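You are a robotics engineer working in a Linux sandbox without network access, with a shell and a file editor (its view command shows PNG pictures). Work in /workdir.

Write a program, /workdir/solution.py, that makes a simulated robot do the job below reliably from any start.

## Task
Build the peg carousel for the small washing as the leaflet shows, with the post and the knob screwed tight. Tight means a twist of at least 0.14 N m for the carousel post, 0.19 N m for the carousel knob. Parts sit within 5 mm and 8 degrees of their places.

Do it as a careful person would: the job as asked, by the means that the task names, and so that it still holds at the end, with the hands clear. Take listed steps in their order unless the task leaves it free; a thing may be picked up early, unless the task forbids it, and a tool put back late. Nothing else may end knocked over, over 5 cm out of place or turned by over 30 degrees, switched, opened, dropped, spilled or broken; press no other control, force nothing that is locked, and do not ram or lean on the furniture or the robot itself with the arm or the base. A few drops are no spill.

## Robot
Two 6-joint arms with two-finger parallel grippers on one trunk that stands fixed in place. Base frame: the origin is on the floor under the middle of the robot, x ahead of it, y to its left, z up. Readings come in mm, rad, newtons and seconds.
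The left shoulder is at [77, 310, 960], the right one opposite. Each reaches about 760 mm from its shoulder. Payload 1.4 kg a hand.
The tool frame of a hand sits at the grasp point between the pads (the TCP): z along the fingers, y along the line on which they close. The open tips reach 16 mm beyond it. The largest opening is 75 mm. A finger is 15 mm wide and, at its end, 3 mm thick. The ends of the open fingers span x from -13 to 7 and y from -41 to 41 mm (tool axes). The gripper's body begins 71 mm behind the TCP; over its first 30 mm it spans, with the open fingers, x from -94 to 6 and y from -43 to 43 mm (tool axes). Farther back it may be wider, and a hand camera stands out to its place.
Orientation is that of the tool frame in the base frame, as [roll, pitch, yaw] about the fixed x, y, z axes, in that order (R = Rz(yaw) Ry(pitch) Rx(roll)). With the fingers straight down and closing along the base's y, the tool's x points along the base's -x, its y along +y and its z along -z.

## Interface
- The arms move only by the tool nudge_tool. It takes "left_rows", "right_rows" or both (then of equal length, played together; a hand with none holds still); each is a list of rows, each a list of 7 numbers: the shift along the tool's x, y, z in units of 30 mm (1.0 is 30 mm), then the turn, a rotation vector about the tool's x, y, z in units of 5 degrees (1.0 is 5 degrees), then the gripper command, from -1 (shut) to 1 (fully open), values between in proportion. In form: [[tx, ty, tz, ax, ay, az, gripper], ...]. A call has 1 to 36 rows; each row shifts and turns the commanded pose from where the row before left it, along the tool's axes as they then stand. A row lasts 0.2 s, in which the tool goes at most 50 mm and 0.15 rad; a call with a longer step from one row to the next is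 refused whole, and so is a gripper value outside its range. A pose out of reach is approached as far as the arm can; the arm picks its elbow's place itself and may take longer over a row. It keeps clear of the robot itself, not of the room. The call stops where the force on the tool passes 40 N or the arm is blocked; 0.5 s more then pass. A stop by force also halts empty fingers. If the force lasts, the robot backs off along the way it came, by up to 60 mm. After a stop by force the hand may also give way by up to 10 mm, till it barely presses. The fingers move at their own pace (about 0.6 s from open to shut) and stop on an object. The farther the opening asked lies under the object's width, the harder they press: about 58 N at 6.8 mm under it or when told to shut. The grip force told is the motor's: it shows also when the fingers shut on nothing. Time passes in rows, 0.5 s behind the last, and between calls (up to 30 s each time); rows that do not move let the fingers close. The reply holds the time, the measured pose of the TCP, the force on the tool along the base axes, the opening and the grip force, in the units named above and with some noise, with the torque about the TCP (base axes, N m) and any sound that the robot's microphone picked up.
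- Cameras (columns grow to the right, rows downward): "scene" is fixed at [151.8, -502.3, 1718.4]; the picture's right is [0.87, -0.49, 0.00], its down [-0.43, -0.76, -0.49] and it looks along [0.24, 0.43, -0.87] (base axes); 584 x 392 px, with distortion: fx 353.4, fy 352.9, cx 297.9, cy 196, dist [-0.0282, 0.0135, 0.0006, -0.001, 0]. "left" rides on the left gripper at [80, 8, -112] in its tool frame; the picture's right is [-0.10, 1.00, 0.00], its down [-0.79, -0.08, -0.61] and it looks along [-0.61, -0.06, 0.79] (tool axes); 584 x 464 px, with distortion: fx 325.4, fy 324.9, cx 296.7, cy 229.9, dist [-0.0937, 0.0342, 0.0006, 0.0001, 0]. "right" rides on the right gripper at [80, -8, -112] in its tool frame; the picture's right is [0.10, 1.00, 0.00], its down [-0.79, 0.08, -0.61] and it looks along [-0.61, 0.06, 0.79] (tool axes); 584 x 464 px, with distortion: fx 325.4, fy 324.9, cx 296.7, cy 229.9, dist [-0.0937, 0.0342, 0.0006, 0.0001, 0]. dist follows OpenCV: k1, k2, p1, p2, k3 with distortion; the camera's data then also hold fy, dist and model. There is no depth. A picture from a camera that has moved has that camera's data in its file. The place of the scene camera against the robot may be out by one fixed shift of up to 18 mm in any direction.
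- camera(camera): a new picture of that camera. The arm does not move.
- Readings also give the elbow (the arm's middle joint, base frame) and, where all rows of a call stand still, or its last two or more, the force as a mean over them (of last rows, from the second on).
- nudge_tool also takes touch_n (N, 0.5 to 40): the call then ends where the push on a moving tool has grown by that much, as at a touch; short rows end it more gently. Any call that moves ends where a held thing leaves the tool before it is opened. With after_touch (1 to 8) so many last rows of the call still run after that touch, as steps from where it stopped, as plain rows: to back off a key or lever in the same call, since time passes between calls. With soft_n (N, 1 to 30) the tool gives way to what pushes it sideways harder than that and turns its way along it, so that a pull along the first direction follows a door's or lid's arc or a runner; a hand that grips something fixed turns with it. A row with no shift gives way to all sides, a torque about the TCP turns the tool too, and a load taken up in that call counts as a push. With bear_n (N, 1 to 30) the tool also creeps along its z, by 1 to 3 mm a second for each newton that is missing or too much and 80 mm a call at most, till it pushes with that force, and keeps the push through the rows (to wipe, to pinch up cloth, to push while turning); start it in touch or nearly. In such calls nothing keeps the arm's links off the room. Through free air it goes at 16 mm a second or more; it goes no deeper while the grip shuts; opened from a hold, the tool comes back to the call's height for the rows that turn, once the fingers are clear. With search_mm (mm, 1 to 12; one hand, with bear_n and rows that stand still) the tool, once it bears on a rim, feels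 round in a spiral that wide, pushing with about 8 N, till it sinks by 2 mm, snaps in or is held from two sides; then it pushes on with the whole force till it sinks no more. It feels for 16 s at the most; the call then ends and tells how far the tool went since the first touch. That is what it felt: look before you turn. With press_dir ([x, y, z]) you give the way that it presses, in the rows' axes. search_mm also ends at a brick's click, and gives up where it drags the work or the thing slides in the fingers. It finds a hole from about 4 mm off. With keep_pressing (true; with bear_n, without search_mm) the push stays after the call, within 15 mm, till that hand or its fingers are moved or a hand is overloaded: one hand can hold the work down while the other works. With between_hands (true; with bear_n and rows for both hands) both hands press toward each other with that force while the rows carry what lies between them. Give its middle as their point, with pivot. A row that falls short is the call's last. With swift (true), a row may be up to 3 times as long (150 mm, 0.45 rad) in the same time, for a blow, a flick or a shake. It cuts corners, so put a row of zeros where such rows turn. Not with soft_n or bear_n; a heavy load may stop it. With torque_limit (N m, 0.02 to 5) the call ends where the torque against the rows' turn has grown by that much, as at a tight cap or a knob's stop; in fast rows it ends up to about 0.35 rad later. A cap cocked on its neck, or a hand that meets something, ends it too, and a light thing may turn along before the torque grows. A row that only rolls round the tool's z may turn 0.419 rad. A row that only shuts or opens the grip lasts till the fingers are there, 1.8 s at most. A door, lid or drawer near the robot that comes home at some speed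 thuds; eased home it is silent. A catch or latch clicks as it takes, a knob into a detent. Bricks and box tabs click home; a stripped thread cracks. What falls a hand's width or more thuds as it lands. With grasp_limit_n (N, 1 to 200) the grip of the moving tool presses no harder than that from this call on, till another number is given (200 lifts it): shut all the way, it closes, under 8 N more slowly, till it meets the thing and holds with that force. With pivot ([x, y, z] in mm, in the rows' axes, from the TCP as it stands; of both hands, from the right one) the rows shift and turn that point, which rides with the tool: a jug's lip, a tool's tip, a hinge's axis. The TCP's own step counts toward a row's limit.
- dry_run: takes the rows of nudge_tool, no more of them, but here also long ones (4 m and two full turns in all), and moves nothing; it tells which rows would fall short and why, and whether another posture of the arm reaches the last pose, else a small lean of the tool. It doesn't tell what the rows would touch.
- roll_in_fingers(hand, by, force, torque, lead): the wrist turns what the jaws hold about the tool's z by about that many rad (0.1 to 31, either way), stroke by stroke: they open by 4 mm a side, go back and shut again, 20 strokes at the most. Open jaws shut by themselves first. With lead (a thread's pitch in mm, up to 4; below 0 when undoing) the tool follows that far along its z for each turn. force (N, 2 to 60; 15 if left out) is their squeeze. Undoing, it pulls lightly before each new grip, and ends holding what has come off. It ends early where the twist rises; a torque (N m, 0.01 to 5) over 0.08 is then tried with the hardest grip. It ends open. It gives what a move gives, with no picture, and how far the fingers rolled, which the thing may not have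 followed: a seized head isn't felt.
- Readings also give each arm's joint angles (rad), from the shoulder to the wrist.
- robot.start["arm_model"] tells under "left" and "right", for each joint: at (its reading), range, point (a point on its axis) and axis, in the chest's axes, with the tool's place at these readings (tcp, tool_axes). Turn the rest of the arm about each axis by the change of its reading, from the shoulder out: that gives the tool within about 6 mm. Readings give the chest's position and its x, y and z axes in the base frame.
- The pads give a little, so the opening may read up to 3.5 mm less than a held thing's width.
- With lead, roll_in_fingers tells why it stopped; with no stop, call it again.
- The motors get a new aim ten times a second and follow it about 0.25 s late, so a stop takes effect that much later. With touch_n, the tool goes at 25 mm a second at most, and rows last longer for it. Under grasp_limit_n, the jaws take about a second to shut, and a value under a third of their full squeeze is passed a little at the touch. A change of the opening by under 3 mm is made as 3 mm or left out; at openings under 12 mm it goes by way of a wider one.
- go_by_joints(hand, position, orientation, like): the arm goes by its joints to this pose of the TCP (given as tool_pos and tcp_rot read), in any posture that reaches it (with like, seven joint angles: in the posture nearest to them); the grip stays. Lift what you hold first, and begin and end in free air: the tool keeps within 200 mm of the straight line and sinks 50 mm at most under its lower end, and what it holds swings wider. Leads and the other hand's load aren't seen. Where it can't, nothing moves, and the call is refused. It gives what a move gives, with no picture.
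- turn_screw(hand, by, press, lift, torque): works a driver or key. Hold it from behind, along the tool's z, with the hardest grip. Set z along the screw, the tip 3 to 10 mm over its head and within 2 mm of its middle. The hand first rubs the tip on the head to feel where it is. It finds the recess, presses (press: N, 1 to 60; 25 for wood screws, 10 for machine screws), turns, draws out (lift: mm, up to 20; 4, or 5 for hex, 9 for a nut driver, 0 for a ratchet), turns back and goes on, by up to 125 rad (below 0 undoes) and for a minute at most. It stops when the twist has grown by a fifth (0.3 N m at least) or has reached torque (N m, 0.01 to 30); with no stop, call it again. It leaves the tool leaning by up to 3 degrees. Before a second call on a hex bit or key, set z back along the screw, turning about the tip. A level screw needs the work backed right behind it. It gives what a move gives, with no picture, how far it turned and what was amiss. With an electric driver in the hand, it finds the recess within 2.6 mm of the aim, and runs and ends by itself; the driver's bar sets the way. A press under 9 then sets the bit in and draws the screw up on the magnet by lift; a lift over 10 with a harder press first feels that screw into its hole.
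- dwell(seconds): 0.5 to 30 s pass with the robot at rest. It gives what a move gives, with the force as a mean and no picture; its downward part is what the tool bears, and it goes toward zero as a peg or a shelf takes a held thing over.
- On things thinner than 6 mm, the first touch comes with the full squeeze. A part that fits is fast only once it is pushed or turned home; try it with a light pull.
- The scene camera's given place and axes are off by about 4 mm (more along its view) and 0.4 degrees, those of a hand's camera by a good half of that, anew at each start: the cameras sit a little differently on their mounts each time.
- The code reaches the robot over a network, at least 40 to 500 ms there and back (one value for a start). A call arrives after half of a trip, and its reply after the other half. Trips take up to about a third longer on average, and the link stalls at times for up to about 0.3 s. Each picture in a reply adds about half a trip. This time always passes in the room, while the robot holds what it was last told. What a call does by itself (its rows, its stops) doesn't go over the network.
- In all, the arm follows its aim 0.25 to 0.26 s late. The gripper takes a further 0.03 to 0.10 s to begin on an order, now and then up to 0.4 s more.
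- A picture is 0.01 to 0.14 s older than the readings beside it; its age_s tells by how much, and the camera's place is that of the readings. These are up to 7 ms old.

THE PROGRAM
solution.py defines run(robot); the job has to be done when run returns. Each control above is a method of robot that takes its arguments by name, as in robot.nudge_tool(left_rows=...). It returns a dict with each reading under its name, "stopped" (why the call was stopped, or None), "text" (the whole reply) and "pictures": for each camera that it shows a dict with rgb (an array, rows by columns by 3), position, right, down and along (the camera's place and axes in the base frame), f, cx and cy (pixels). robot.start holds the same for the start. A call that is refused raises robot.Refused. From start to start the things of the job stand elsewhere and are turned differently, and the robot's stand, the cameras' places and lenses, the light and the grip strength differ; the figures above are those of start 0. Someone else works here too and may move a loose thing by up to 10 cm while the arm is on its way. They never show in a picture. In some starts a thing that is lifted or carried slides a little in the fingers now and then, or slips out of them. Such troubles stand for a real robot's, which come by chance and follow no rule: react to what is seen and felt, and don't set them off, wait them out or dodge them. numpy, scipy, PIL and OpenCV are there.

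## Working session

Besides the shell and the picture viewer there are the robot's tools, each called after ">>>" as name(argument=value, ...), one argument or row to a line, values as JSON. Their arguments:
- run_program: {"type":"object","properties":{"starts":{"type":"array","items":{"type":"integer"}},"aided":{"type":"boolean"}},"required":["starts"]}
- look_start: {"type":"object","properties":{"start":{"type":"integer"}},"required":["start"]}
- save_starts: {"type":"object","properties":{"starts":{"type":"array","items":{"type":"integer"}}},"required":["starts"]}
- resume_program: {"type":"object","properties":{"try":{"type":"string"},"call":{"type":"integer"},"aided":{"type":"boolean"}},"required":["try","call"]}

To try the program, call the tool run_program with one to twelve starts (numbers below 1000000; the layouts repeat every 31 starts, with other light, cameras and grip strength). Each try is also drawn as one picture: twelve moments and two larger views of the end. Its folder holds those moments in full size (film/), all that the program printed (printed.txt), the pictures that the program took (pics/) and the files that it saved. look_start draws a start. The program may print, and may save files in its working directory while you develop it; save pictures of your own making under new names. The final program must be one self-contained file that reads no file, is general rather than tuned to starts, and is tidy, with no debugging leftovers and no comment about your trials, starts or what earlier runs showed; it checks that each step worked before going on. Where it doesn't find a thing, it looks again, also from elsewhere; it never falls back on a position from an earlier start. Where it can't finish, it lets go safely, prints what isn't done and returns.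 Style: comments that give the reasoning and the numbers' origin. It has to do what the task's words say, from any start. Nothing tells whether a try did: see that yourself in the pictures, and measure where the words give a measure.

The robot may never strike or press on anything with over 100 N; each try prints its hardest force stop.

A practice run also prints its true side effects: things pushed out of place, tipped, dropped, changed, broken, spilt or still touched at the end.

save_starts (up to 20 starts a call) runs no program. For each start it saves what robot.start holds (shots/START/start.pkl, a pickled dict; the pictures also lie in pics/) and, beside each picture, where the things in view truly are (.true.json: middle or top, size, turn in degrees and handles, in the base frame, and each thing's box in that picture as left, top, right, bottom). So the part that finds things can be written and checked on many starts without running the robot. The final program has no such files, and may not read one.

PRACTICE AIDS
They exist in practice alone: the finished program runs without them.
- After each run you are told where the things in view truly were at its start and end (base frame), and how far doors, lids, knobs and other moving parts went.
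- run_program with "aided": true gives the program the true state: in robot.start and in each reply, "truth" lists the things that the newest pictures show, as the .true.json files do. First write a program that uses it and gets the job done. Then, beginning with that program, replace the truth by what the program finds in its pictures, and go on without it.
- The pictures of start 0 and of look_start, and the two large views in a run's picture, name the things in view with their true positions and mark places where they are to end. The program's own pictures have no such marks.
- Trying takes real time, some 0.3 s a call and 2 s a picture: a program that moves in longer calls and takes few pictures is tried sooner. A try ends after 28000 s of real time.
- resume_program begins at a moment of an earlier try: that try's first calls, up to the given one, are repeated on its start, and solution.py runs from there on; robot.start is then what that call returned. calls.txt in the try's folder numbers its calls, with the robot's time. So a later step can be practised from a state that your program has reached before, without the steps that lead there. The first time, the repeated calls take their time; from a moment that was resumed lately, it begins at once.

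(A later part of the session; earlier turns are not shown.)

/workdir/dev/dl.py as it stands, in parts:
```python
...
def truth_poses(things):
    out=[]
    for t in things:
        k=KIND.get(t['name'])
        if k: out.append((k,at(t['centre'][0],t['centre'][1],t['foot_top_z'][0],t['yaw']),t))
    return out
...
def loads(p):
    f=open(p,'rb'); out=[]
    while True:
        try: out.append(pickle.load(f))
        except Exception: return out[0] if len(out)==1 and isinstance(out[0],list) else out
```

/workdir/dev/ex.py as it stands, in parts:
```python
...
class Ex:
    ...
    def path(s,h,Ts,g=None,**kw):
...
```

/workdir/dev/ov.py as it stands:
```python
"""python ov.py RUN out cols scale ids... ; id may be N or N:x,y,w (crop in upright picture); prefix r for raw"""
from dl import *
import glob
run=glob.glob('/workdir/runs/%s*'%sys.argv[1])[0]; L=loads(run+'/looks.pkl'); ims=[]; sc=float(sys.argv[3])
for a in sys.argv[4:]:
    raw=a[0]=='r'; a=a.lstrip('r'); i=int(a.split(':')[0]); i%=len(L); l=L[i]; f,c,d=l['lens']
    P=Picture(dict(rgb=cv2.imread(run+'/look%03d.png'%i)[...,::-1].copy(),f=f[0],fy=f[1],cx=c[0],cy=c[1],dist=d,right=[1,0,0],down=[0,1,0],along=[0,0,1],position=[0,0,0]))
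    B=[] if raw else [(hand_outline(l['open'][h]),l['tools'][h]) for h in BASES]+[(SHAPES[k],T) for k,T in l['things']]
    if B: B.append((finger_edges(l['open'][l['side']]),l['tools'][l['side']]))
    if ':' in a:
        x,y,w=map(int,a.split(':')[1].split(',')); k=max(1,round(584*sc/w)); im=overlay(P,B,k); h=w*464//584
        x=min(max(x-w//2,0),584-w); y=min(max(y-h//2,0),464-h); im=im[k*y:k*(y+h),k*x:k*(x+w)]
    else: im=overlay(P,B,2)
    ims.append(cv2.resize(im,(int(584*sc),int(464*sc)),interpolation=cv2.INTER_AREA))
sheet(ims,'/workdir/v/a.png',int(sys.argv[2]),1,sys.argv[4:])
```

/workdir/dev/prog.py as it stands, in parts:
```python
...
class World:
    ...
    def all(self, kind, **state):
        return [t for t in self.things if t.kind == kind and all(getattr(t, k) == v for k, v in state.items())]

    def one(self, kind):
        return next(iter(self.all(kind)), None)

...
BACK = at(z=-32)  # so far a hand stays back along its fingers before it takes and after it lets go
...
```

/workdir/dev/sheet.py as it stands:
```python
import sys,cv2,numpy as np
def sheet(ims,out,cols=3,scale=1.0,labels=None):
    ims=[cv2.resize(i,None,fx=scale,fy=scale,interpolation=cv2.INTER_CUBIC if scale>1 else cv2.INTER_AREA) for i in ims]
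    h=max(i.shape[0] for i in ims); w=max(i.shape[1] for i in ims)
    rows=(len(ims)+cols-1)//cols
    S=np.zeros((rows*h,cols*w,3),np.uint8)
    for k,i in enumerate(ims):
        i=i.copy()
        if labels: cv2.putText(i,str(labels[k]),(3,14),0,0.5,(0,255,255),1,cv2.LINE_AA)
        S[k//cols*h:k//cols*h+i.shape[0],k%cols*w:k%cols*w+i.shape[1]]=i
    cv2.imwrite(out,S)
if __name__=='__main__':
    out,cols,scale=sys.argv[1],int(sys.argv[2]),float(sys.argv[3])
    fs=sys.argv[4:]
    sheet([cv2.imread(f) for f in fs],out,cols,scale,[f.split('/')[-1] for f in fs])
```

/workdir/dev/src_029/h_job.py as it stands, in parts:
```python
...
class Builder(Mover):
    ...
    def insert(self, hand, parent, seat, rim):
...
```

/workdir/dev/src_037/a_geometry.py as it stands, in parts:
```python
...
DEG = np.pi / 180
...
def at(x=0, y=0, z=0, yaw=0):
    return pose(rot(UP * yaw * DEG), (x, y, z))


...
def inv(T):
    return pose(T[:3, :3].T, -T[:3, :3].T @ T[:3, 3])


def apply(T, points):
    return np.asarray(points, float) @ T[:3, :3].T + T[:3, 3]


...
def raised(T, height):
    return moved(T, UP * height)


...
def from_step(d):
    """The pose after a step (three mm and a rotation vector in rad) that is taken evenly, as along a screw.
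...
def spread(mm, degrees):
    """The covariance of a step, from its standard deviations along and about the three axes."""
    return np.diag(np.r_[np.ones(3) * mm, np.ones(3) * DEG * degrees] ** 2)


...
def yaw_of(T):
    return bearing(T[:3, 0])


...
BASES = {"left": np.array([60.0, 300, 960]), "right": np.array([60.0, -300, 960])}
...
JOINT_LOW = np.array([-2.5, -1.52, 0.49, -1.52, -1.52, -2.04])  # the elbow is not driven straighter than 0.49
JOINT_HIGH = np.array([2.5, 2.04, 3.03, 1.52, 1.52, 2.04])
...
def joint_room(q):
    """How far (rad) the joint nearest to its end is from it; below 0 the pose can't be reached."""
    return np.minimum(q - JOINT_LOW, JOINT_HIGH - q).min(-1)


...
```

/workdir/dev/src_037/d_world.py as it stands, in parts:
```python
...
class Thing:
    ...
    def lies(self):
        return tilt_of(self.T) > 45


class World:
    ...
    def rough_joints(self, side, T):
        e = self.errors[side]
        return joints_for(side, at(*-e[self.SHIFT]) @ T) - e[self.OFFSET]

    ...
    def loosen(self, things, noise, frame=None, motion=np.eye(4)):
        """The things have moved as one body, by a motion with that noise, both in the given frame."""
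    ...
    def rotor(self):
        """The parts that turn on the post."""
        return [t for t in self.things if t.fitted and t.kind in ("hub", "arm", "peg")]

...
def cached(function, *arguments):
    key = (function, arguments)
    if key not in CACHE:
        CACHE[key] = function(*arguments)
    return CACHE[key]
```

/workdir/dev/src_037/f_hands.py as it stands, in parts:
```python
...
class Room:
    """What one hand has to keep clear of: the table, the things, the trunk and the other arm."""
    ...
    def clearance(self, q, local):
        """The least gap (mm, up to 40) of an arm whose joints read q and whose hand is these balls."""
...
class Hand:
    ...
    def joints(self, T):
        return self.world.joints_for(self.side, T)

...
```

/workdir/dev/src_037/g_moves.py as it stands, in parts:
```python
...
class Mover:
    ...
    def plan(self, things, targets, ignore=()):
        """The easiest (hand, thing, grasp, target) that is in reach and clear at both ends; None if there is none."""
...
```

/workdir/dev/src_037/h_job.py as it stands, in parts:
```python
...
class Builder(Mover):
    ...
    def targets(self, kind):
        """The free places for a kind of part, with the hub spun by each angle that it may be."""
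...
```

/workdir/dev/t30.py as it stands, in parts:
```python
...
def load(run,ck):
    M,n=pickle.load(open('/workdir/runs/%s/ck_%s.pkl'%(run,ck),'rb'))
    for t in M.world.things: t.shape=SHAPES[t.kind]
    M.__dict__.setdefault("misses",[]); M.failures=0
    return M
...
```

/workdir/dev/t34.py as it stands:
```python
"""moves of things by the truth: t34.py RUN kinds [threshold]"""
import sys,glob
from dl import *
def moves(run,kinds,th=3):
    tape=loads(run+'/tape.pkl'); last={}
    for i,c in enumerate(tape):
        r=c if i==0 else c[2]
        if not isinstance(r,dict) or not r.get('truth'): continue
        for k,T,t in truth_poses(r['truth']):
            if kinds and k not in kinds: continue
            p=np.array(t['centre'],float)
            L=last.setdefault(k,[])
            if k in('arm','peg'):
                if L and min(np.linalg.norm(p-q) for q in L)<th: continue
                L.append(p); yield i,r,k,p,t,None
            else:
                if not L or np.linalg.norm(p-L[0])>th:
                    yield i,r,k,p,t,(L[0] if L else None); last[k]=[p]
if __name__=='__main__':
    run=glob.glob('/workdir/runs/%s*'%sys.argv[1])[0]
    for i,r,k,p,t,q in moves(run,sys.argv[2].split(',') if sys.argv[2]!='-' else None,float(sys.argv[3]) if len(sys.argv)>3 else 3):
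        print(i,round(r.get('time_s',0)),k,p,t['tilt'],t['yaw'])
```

View /workdir/v/a.png

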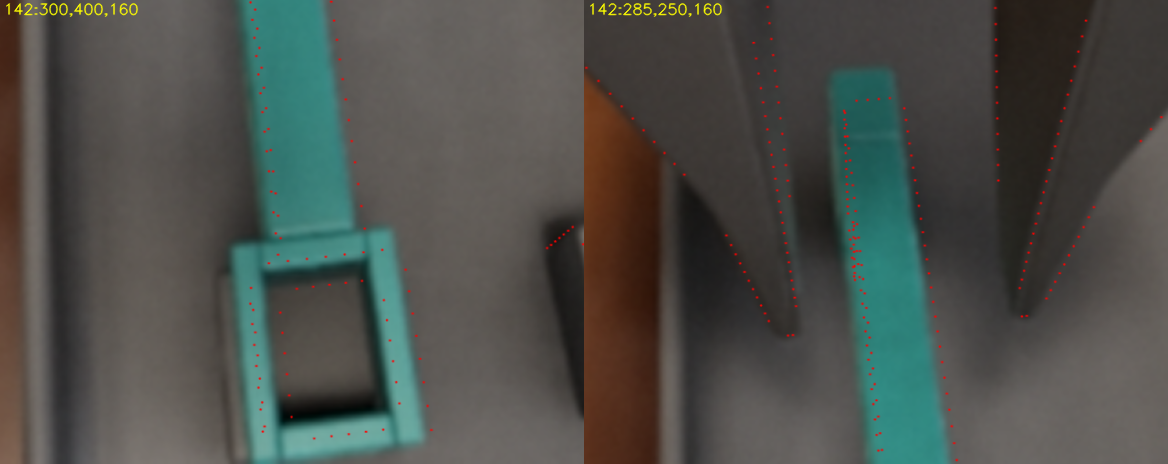

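```bash
cd /workdir/dev; export OMP_NUM_THREADS=1; grep -n "tray arm" /workdir/runs/037_start15/log.txt; grep -n "ARM_RESTS =\|PEG_HOLDERS =\|POST_HOLDER =" -A1 src/*.py | cut -c1-220; cat > t37.py <<'EOF'
from dl import *
import json,glob
for s in range(31):
    f=glob.glob('/workdir/shots/%d/pics/*scene*.true.json'%s)[0]; J=json.load(open(f)); J=J if isinstance(J,list) else J.get('things',J)
    if s==0: print(J[0])
    break
EOF
python3 t37.py; sed -n '/^def truth_poses/,/^def /p' dl.py; cd /workdir/runs/037_start30; grep -n "=====\|TROUBLE\|SURVEY\|plan \|relay\|in hand\|target\|spin" log.txt | sed -n '1,70p' | cut -c1-200
```

```text
157:[22 95s] tray arm tray [484.62 379.81] -85.74 4 4 0.72
158:[22 95s] tray arm tray [440.74 376.54] -85.74 4 4 0.64
159:[22 95s] tray arm tray [396.87 373.26] -85.74 4 4 0.6
184:[28 124s] SURVEY disc:2 dish:2 peg:2 peg:2 peg:2 foot:1 peg:2 peg:1 peg:2 peg tray post hub:3 leaflet arm:2 arm:1 arm:2 arm:2 arm tray arm:2 knob arm:7
536:[474 1116s] foot:4 peg tray leaflet arm:3 arm:3 arm tray arm:4 knob arm?:6 dish:3 post peg:4 disc:4 peg:3 peg:3 peg:4 peg:3 hub:3 peg:8 arm(5):3 arm(4):3
src/b_shapes.py:167:PEG_HOLDERS = [at(x, y) for y in (-124.2, -62.2, -0.2) for x in (-95, -33)]  # from their tray's middle
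src/b_shapes.py:168:POST_HOLDER = at(85, 116)
src/b_shapes.py:169:ARM_RESTS = [at(6, y) for y in range(-134, 87, 44)]
src/b_shapes.py-170-
{'name': 'carousel foot', 'centre': [521.0, 179.0, 771.0], 'size': [150.0, 150.0, 32.0], 'yaw': -175.0, 'tilt': 0, 'foot_top_z': [755.0, 787.0], 'box': [273, 117, 317, 153]}
def truth_poses(things):
    out=[]
    for t in things:
        k=KIND.get(t['name'])
        if k: out.append((k,at(t['centre'][0],t['centre'][1],t['foot_top_z'][0],t['yaw']),t))
    return out
def seed(world,things,sig=0.5):
95:[22 78s] SURVEY dish:4 peg:4 peg:4 peg:4 disc:4 hub peg:3 peg:4 peg tray post:4 foot:4 peg:3 leaflet arm:4 arm:4 arm:4 arm(92):4 arm:4 knob arm tray arm:4
97:[22 78s] ===== placing the foot
99:[22 78s] plan 7.06 ('left', 'foot', 'grasp', 0, 'spin', 0) 2
101:[25 104s] TROUBLE the foot isn't where it was
102:[25 104s] ===== placing the foot
107:[28 109s] plan 12.96 ('left', 'foot', 'grasp', 0, 'spin', 0) 2
113:[44 147s] ===== fitting the dish
114:[44 147s] plan 17.49 ('left', 'dish', 'grasp', 0, 'spin', 0) 2
119:[55 160s] in hand [-0.34  1.95  0.9  -0.34  1.32  1.52]
120:[55 160s] target 5.23 0 0
138:[87 194s] ===== fitting the post
139:[87 194s] plan 70.66 ('right', 'post', 'grasp', 60, 'spin', 0) 2
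144:[98 212s] in hand [-0.12  0.39 -0.35  1.07  0.4   0.33]
145:[98 212s] target 63.0 0 0
181:[159 323s] ===== tightening the post
230:[231 488s] ===== fitting the hub
231:[231 488s] plan 36.99 ('left', 'hub', 'grasp', 30, 'spin', 0) 2
236:[242 503s] in hand [ 0.1   0.36  0.63 -0.07  0.1   0.01]
237:[242 503s] target 4.29 0 0
266:[286 554s] ===== fitting the arm
267:[286 554s] plan 26.75 ('left', 'arm', 'grasp', 7.0, 'spin', 0) 2
272:[297 571s] in hand [ 0.1  -0.83 -0.08 -1.54 -0.37  0.07]
273:[297 571s] target 10.52 0 0
299:[337 615s] ===== fitting the arm
300:[337 615s] plan 134.1 ('left', 'arm', 'grasp', 10, 'spin', -30) 12
301:[337 615s] spin -30 -30.0 left
307:[350 635s] plan 137.59 ('left', 'arm', 'grasp', 34, 'spin', 0) 5
312:[361 652s] in hand [-0.49  0.54 -0.52  2.25  0.05 -0.28]
313:[361 652s] TROUBLE the arm sits so in the fingers that it can't be brought in
316:[364 659s] ===== fitting the arm
317:[364 659s] TROUBLE the arm sits so in the fingers that it can't be brought in
325:[380 676s] ===== fitting the arm
328:[383 682s] plan 129.47 ('left', 'arm', 'grasp', 0, 'spin', -10) 2
329:[383 682s] spin -10 -10.0 left
335:[397 705s] plan 204.17 ('left', 'arm', 'grasp', 0, 'spin', 0) 16
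340:[408 722s] in hand [ 0.98  0.19 -0.6   2.    0.01 -0.34]
341:[408 722s] TROUBLE the arm sits so in the fingers that it can't be brought in
344:[411 729s] ===== fitting the arm
345:[411 729s] TROUBLE the arm sits so in the fingers that it can't be brought in
353:[426 745s] ===== fitting the arm
354:[426 745s] plan 222.97 ('left', 'arm', 'grasp', 24, 'spin', 0) 17
359:[437 757s] in hand [-0.66  3.51 -0.48  1.94  0.04 -1.54]
360:[437 757s] TROUBLE the arm sits so in the fingers that it can't be brought in
371:    if len(TROUBLES)>most or RB[0].t>tmax: raise Trouble('cap')
```

```bash
cd /workdir/dev; export OMP_NUM_THREADS=1; ls /workdir/runs/037_start30/*.pkl | xargs -n1 basename | tr '\n' ' '; cat > t38.py <<'EOF'
from t30 import *
M=load('037_start30','04'); W=M.world
def emulate_spin(a):
    axis=at(*W.one('hub').T[:3,3]); W.loosen(W.rotor(),spread(0,[0,0,1]),axis,at(yaw=a))
arm=[t for t in W.all('arm') if t.lies()]
print(arm[0].T.round(2))
h,th,g,tg=M.plan(arm,M.targets('arm')); emulate_spin(tg.spin)
h,th,g,tg=M.plan(arm,M.targets('arm'))
print('base',BASES[h.side],'target',tg.T[:3,3].round(),yaw_of(tg.T))
for off in ([0]*6,[-0.49,0.54,-0.52,2.25,0.05,-0.28]):
    X=inv(g.T)@from_step(np.array(off)*[1,1,1,DEG,DEG,DEG]); T=tg.T@inv(X)
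    for P in (raised(T,3),raised(T,3)@BACK,raised(T,36)):
        q=W.rough_joints(h.side,P); print((q/DEG).round(0),round(float(W.joint_room(h.side,q)),3),round(Room(h,(),()).clearance(h.joints(P),cached(hand_balls,27)),1))
print(JOINT_LOW/DEG,JOINT_HIGH/DEG)
EOF
python3 t38.py; sed -n '/^def joint_room/,/^def /p' src/a_geometry.py; python3 - <<'EOF'
import sys; sys.path.insert(0,'/workdir/dev')
from dl import *
import json,glob
for s in range(31):
    J=[]
    for f in glob.glob('/workdir/shots/%d/pics/*.true.json'%s):
        j=json.load(open(f)); J+=j if isinstance(j,list) else j.get('things',j)
    d={t['name']:t for t in J}
    tr=d.get('carousel arm tray'); k=d.get('carousel knob')
    if tr and k: print(s,apply(inv(at(*tr['centre'],tr['yaw'])),k['centre']).round()[:2],end='; ')
EOF
```

```text
ck_00.pkl ck_00f.pkl ck_01.pkl ck_02.pkl ck_02t.pkl ck_03.pkl ck_04.pkl ck_end.pkl looks.pkl tape.pkl [[ -0.    -0.02  -1.   445.2 ]
 [ -1.     0.04   0.   559.23]
 [  0.04   1.    -0.02 768.71]
 [  0.     0.     0.     1.  ]]
 plan 134.1 ('left', 'arm', 'grasp', 10, 'spin', -30) 12
 plan 102.39 ('left', 'arm', 'grasp', 10, 'spin', 0) 4
base [ 60. 300. 960.] target [523. 291. 934.] 45.21892009724126
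[ 19.  29. 140. -80. -73. -92.] 0.127 11.7
[ 24.  28. 142. -81. -79. -91.] 0.105 37.0
[ 19.  21. 139. -71. -73. -92.] 0.233 18.6
[ 19.  33. 140. -92. -73. -85.] -0.077 10.9
[ 24.  34. 141. -98. -78. -81.] -0.189 36.5
[ 19.  25. 139. -83. -73. -85.] 0.065 18.0
[-143.24  -87.09   28.07  -87.09  -87.09 -116.88] [143.24 116.88 173.61  87.09  87.09 116.88]
def joint_room(q):
    """How far (rad) the joint nearest to its end is from it; below 0 the pose can't be reached."""
    return np.minimum(q - JOINT_LOW, JOINT_HIGH - q).min(-1)


def weight_torques(T, points, axes):
```

```bash
cd /workdir/dev; export OMP_NUM_THREADS=1; cat > t39.py <<'EOF'
from t34 import *
for run in sorted(glob.glob('/workdir/runs/0[23]*')):
    import os
    if not os.path.exists(run+'/tape.pkl'): continue
    tape=loads(run+'/tape.pkl')
    if not tape[0].get('truth'): continue
    seen={}; out=[]; near=[]
    for i,c in enumerate(tape):
        r=c if i==0 else c[2]
        if not isinstance(r,dict): continue
        for s in BASES:
            if s+'_tool_pos' in r: near.append(r[s+'_tool_pos'])
        if not r.get('truth'): continue
        for k,T,t in truth_poses(r['truth']):
            p=np.array(t['centre'],float)
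            if p[2]>900 and k!='post': continue
            L=seen.setdefault(k,[])
            if L and min(np.linalg.norm(p-q) for q in L)<6: continue
            if i>30 and L or (k not in('arm','peg') and L):
                q=min(L,key=lambda q:np.linalg.norm(p-q))
                d=np.linalg.norm(np.array(near)-q,axis=1).min()
                if d>28 and abs(p[2]-q[2])<4 and (k!='post' or d>90): out.append('%d %s %.0fmm(hand %.0f)'%(i,k,np.linalg.norm(p-q),d))
            L.append(p)
    if out: print(run[-11:],out[:6])
EOF
timeout 550 python3 t39.py; python3 - <<'EOF'
import sys; sys.path.insert(0,'/workdir/dev')
from t30 import *
for s in (10,11,14,16,17,18,30):
    W=load('037_start%d'%s,'00f').world; print(s,apply(inv(W.one('arm tray').T),W.one('knob').T[:3,3]).round(),[apply(inv(W.one('peg tray').T),W.one(k).T[:3,3]).round()[:2] for k in('dish','hub','disc')])
EOF
```

```text
/029_start0 ['33 foot 83mm(hand 59)', '46 foot 174mm(hand 59)', '139 foot 7mm(hand 31)', '157 foot 12mm(hand 36)', '171 foot 14mm(hand 38)', '172 foot 13mm(hand 32)']
/029_start1 ['28 foot 13mm(hand 29)']
/029_start9 ['107 foot 10mm(hand 30)', '114 foot 8mm(hand 28)', '121 foot 9mm(hand 32)', '126 foot 17mm(hand 36)', '126 dish 15mm(hand 29)', '139 foot 15mm(hand 46)']
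/032_start0 ['27 foot 10mm(hand 32)']
/032_start1 ['50 dish 9mm(hand 62)', '194 foot 10mm(hand 30)']
032_start20 ['261 foot 6mm(hand 33)', '266 foot 18mm(hand 36)', '266 dish 17mm(hand 29)', '267 foot 7mm(hand 51)', '267 dish 7mm(hand 45)', '1120 arm 6mm(hand 28)']
/032_start4 ['34 foot 25mm(hand 29)', '49 dish 6mm(hand 59)']
/032_start9 ['43 dish 6mm(hand 64)', '194 foot 6mm(hand 37)', '194 dish 7mm(hand 33)', '198 dish 24mm(hand 28)', '204 foot 20mm(hand 32)', '205 foot 8mm(hand 47)']
/033_start0 ['32 foot 13mm(hand 31)']
033_start20 ['39 dish 30mm(hand 92)', '54 dish 6mm(hand 64)']
/033_start4 ['33 foot 20mm(hand 29)']
/035_start0 ['28 foot 14mm(hand 31)']
035_start12 ['809 foot 12mm(hand 33)']
035_start13 ['216 hub 8mm(hand 31)']
035_start28 ['43 dish 7mm(hand 58)']
035_start29 ['1967 peg 6mm(hand 43)', '1967 peg 6mm(hand 68)', '1968 peg 7mm(hand 56)', '1975 peg 6mm(hand 56)', '1976 peg 6mm(hand 59)', '1979 peg 6mm(hand 55)']
/035_start3 ['33 foot 174mm(hand 29)', '34 foot 6mm(hand 30)']
/035_start7 ['53 dish 8mm(hand 58)']
/035_start8 ['42 dish 30mm(hand 94)']
036_start23 ['930 peg 12mm(hand 34)', '930 peg 10mm(hand 68)', '930 peg 9mm(hand 76)']
036_start34 ['25 foot 64mm(hand 60)', '39 foot 196mm(hand 60)', '40 foot 15mm(hand 31)', '732 foot 8mm(hand 29)', '738 foot 10mm(hand 32)', '750 foot 7mm(hand 36)']
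036_start38 ['40 dish 6mm(hand 60)', '714 foot 9mm(hand 29)', '721 foot 6mm(hand 35)', '735 dish 6mm(hand 30)', '745 foot 9mm(hand 40)', '757 foot 9mm(hand 42)']
037_start11 ['27 foot 182mm(hand 29)']
037_start14 ['31 hub 30mm(hand 114)', '72 dish 70mm(hand 174)', '72 hub 49mm(hand 127)', '72 peg 28mm(hand 67)', '72 peg 30mm(hand 80)', '72 peg 14mm(hand 83)']
037_start15 ['104 hub 26mm(hand 212)', '104 peg 32mm(hand 160)', '104 peg 24mm(hand 172)', '104 peg 40mm(hand 100)', '104 peg 34mm(hand 100)', '104 peg 51mm(hand 40)']
037_start16 ['42 foot 10mm(hand 29)', '210 foot 8mm(hand 29)']
037_start30 ['24 foot 91mm(hand 57)', '38 foot 53mm(hand 57)', '39 foot 20mm(hand 29)']
10 [  1. 138.   0.] [array([-40.,  97.]), array([ 68., -99.]), array([68., 15.])]
11 [  1. 134.  -0.] [array([-40.,  97.]), array([ 68., -99.]), array([68., 15.])]
14 [  1. 133.   0.] [array([-40.,  97.]), array([ 68., -99.]), array([68., 16.])]
16 [ -2. 227.  -6.] [array([-40.,  98.]), array([ 68., -99.]), array([68., 16.])]
17 [  1. 133.   0.] [array([-40.,  97.]), array([ 68., -99.]), array([68., 16.])]
18 [  1. 134.  -0.] [array([-40.,  97.]), array([ 68., -99.]), array([68., 16.])]
30 [  1. 137.   0.] [array([-40.,  97.]), array([ 68., -99.]), array([68., 16.])]
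```

```bash
cd /workdir/runs; grep -h "in hand" 03[3-7]_start{1,2,3,5,28,29,30,34,60}/log.txt 2>/dev/null | awk '{print}' | cut -c1-90 | awk -F'[][]' '{split($4,a," "); if (a[4]>1.4||a[4]<-1.4) print}' | head -20; grep -B3 -A3 "TROUBLE" 037_start10/log.txt 037_start18/log.txt 037_start17/log.txt | cut -c1-210 | grep -v "find "
```

```text
[136 264s] in hand [-1.59  5.1  -0.66  2.24  0.74  0.26]
[296 628s] in hand [-2.18  2.08  1.22  2.08  0.2  -0.42]
[286 482s] in hand [-0.92  0.01  0.42 -1.91  0.29 -1.12]
[97 170s] in hand [-1.33  5.8   1.9   2.14  0.63  0.1 ]
[329 576s] in hand [-0.8   0.53 -0.61  1.99 -0.03 -0.06]
[375 639s] in hand [ 1.24 -0.1  -0.32  1.95  0.07 -0.46]
[483 782s] in hand [-0.16  1.03 -0.18  1.57 -0.06  0.07]
[1060 1628s] in hand [-1.88 -3.47 -2.3  -1.42  1.14  0.71]
[297 571s] in hand [ 0.1  -0.83 -0.08 -1.54 -0.37  0.07]
[361 652s] in hand [-0.49  0.54 -0.52  2.25  0.05 -0.28]
[408 722s] in hand [ 0.98  0.19 -0.6   2.    0.01 -0.34]
[437 757s] in hand [-0.66  3.51 -0.48  1.94  0.04 -1.54]
[408 835s] in hand [0.14 1.1  0.88 1.61 0.01 0.2 ]
[260 505s] in hand [-1.3  -0.9   0.45 -1.53  0.91  0.43]
037_start10/log.txt-[865 1492s] look 228 right fing 0.80/0.0 disc 0.72/1.5 hub 0.78/0.2 arm 0.85/0.6 arm 0.85/0.5 arm 0.63/0.2 knob 0.83/1.0 arm 0.86/0.3 arm 0.77/0.2 peg* 0.72/1.1
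037_start10/log.txt-[865 1492s] look 229 left dish 0.87/0.7 disc 0.84/0.8 hub 0.82/0.1 arm 0.96/0.5 arm 0.71/0.3 peg* 0.81(c0.4)/0.5 arm t 0.74/0.9 arm 0.92/0.2
037_start10/log.txt-[865 1492s] turn [0.59 0.63 0.49 0.49 0.82 0.67 0.72 0.56 0.55 0.57 0.61 0.61]
037_start10/log.txt:[865 1492s] TROUBLE the peg sits turned in the fingers
037_start10/log.txt-[866 1492s] look 230 left dish 0.88/0.1 disc 0.83/0.3 hub 0.82/0.0 arm 0.96/0.1 arm 0.74/0.2 peg* 0.79(c0.5)/0.3 arm t 0.73/0.2 arm 0.92/0.1
037_start10/log.txt-[868 1498s] look 231 right fing 0.84/0.0 dish 0.72/1.5 disc 0.74/1.1 foot 0.81(c0.5)/0.2 hub 0.74(c0.6)/0.1 arm 0.85/0.5 arm 0.90/0.6 peg 0.82/0.5 arm 0.86/0.1 peg 0.85/0.1 post 0.63/0.2 arm
037_start10/log.txt-[868 1498s] ===== fitting the peg
--
037_start18/log.txt-[769 1365s] look 195 right fing 0.84/0.0 disc 0.83/2.4 hub 0.81/0.7 arm 0.81/2.0 arm 0.85/0.6 arm 0.70/0.3 arm 0.78/0.1 knob 0.87/0.8 arm 0.87/1.8 peg* 0.79/1.4
037_start18/log.txt-[769 1365s] look 196 left dish 0.90/2.5 disc 0.85/0.5 hub 0.82/0.2 arm 0.96/0.5 arm 0.92/0.2 peg* 0.83(c0.5)/0.7 arm t 0.71/0.5 arm 0.88/0.1
037_start18/log.txt-[769 1365s] turn [0.56 0.55 0.55 0.54 0.89 0.75 0.79 0.73 0.53 0.6  0.61 0.73]
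037_start18/log.txt:[769 1365s] TROUBLE the peg sits turned in the fingers
037_start18/log.txt-[770 1365s] look 197 left dish 0.92/0.3 disc 0.86/0.2 hub 0.82/0.0 arm 0.95/0.1 arm 0.93/0.2 peg* 0.85(c0.5)/0.2 arm t 0.73/0.1 arm 0.87/0.0
037_start18/log.txt-[772 1369s] look 198 right fing 0.91/0.0 disc 0.82/3.1 hub 0.79(c0.4)/0.1 dish 0.68/0.6 arm 0.72/0.3 arm 0.87/0.4 arm 0.88/0.5 arm 0.79/0.1 arm 0.85/0.1 knob 0.87/0.1 arm 0.79/0.1 post 0.73/
037_start18/log.txt-[772 1369s] ===== fitting the peg
--
037_start17/log.txt-[519 839s] spun -84.0
037_start17/log.txt-[519 839s] plan 81.4 ('left', 'arm', 'grasp', 42.0, 'spin', 0) 2
037_start17/log.txt-[521 847s] look 144 left arm t 0.56/1.3 arm 0.24/8.2 knob 0.76/1.0
037_start17/log.txt:[521 847s] TROUBLE the arm isn't where it was
037_start17/log.txt-[525 858s] look 145 left fing 0.80/0.0 hub 0.86/0.8 dish 0.89/0.4 foot 0.88(c0.0)/0.2 arm 0.92/0.3 arm 0.87/0.5 post 0.72/0.1 arm 0.82(c0.1)/0.4 arm 0.89/0.1 arm 0.92/0.3
037_start17/log.txt-[525 858s] ===== fitting the arm
037_start17/log.txt-[527 864s] look 146 left fing 0.80/0.0 arm 0.19/3.9 arm t 0.66/3.3 knob 0.26/0.3
```

```bash
cd /workdir/runs; grep -A22 "TROUBLE" 037_start10/log.txt | cut -c1-170 | grep "turn\|hover\|probe\|pushed\|after\|=====\|target"; echo; grep -A22 "TROUBLE" 037_start18/log.txt | cut -c1-170 | grep "turn\|hover\|probe\|pushed\|after\|=====\|target"; echo; grep -A24 "TROUBLE" 037_start17/log.txt | cut -c1-170; cd ../dev; export OMP_NUM_THREADS=1; python3 t34.py 037_start17 knob 2;  python3 ov.py 037_start17 2 1.0 144 146; cp /workdir/v/a.png /workdir/v/b.png; python3 ov.py 037_start18 2 1.0 195:292,250,200 r195:292,250,200
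```

```text
[865 1492s] TROUBLE the peg sits turned in the fingers
[868 1498s] ===== fitting the peg
[868 1498s] target 39.44 0 0
[873 1517s] turn [0.68 0.7  0.7  0.52 0.61 0.8  0.83 0.76 0.6  0.57 0.71 0.52]
[878 1521s] hover [-0.68  0.02 59.24] aside [0. 0.]
[883 1526s] hover [-0.18 -0.29 52.59] aside [0. 0.]
[895 1538s] probe [ 0.3  -0.64 43.31] [0.7, -1.5, 1.2]
[897 1541s] pushed [ 0.2  -0.68  1.09] [0.5, -1.5, 0.9]

[769 1365s] TROUBLE the peg sits turned in the fingers
[772 1369s] ===== fitting the peg
[772 1369s] target 20.47 0 0
[777 1388s] turn [0.65 0.71 0.74 0.52 0.49 0.8  0.79 0.72 0.48 0.54 0.58 0.54]
[782 1393s] hover [ 0.59 -0.33 59.71] aside [0. 0.]
[787 1398s] hover [-0.72  0.07 52.69] aside [0. 0.]
[791 1403s] hover [ 0.35  0.01 52.83] aside [0. 0.]
[803 1415s] probe [ 0.19  0.46 43.86] [0.7, -0.6, 0.7]

[521 847s] TROUBLE the arm isn't where it was
[525 858s] look 145 left fing 0.80/0.0 hub 0.86/0.8 dish 0.89/0.4 foot 0.88(c0.0)/0.2 arm 0.92/0.3 arm 0.87/0.5 post 0.72/0.1 arm 0.82(c0.1)/0.4 arm 0.89/0.1 arm 0.92/0.3
[525 858s] ===== fitting the arm
[527 864s] look 146 left fing 0.80/0.0 arm 0.19/3.9 arm t 0.66/3.3 knob 0.26/0.3
[527 864s] find arm [181  39] 0.50/1.0/0 0.60/1.0/0 0.49/1.0/10 0.88/1.0/10 0.56/1.0/90 0.65/1.0/90 0.51/1.0/90 0.54/1.0/90
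[527 864s] find knob [154  55] 0.87/1.0/0
[527 864s] missing [] []
[527 864s] plan 91.0 ('left', 'arm', 'grasp', 57.0, 'spin', 0) 2
[530 874s] look 147 left arm 0.84/2.9 knob 0.64/0.6
[533 877s] arrive left [15. 65. 50. 47. 35. 65.] [ 1. -1.  1. -1. -1. -1.] [-0.14 -0.24  0.04  0.01  0.14  0.04] miss [-0.7  0.8 -2.2]
[534 877s] look 148 left arm 0.66/0.9 knob 0.10/0.1
[538 881s] look 149 left arm* 0.82/3.5 knob 0.81/0.4
[538 881s] in hand [-1.2  -0.02 -3.36  0.1  -0.4   0.1 ]
[538 881s] target 8.81 0 0
[540 896s] view [ 0.26  0.89 -0.37]
[542 896s] look 150 right fing 0.82/0.0 hub 0.81/0.5 dish 0.72/0.4 arm 0.88/0.4 arm 0.82/0.3 arm 0.86/1.2 post 0.65/0.1 arm* 0.70/0.7 arm 0.86/0.3
[542 896s] look 151 left hub 0.90(c0.5)/0.4 dish 0.85/0.3 arm* 0.79(c0.2)/0.5 arm 0.90/0.2 arm 0.93/0.1 arm 0.86/0.2 arm 0.90/0.1 arm t 0.60/0.3
[545 900s] arrive left [-10. -16. 119.  51.  -7. -14.] [-1. -1.  1. -1.  1.  1.] [-2.32 -1.88  4.88 -4.85  3.43  2.58] miss [ 1.5  3.  13.8]
[547 900s] look 152 right fing 0.81/0.0 hub 0.79/0.5 dish 0.74/0.2 arm 0.90/0.2 arm 0.81/0.1 arm 0.86/0.2 arm* 0.69/0.2 post 0.65/0.1 arm 0.87/0.1
[547 900s] look 153 left hub 0.85(c0.5)/0.1 dish 0.86/0.2 arm* 0.78(c0.2)/0.1 arm 0.89/0.3 arm 0.90/0.2 arm 0.87/0.0 arm 0.91/0.0 arm t 0.61/0.2
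[547 900s] hover [ 0.5  -0.73 32.1 ] aside [0. 0.]
[550 904s] arrive left [-10. -16. 119.  51.  -7. -14.] [-1. -1.  1. -1.  1.  1.] [-0.93 -0.97  2.3  -2.21  1.6   1.02] miss [1.  0.5 6.2]
[552 904s] look 154 right fing 0.80/0.0 hub 0.82/0.3 dish 0.67/0.1 arm 0.90/0.1 arm 0.81/0.1 arm 0.86/0.2 arm* 0.71/0.2 post 0.66/0.1 arm 0.87/0.0
[552 904s] look 155 left hub 0.86(c0.3)/0.1 dish 0.86/0.1 arm* 0.78(c0.2)/0.1 arm 0.90/0.1 arm 0.89/0.2 arm 0.85/0.0 arm 0.90/0.0 arm t 0.61/0.1
[552 904s] hover [-0.37  0.22 24.82] aside [0. 0.]
```

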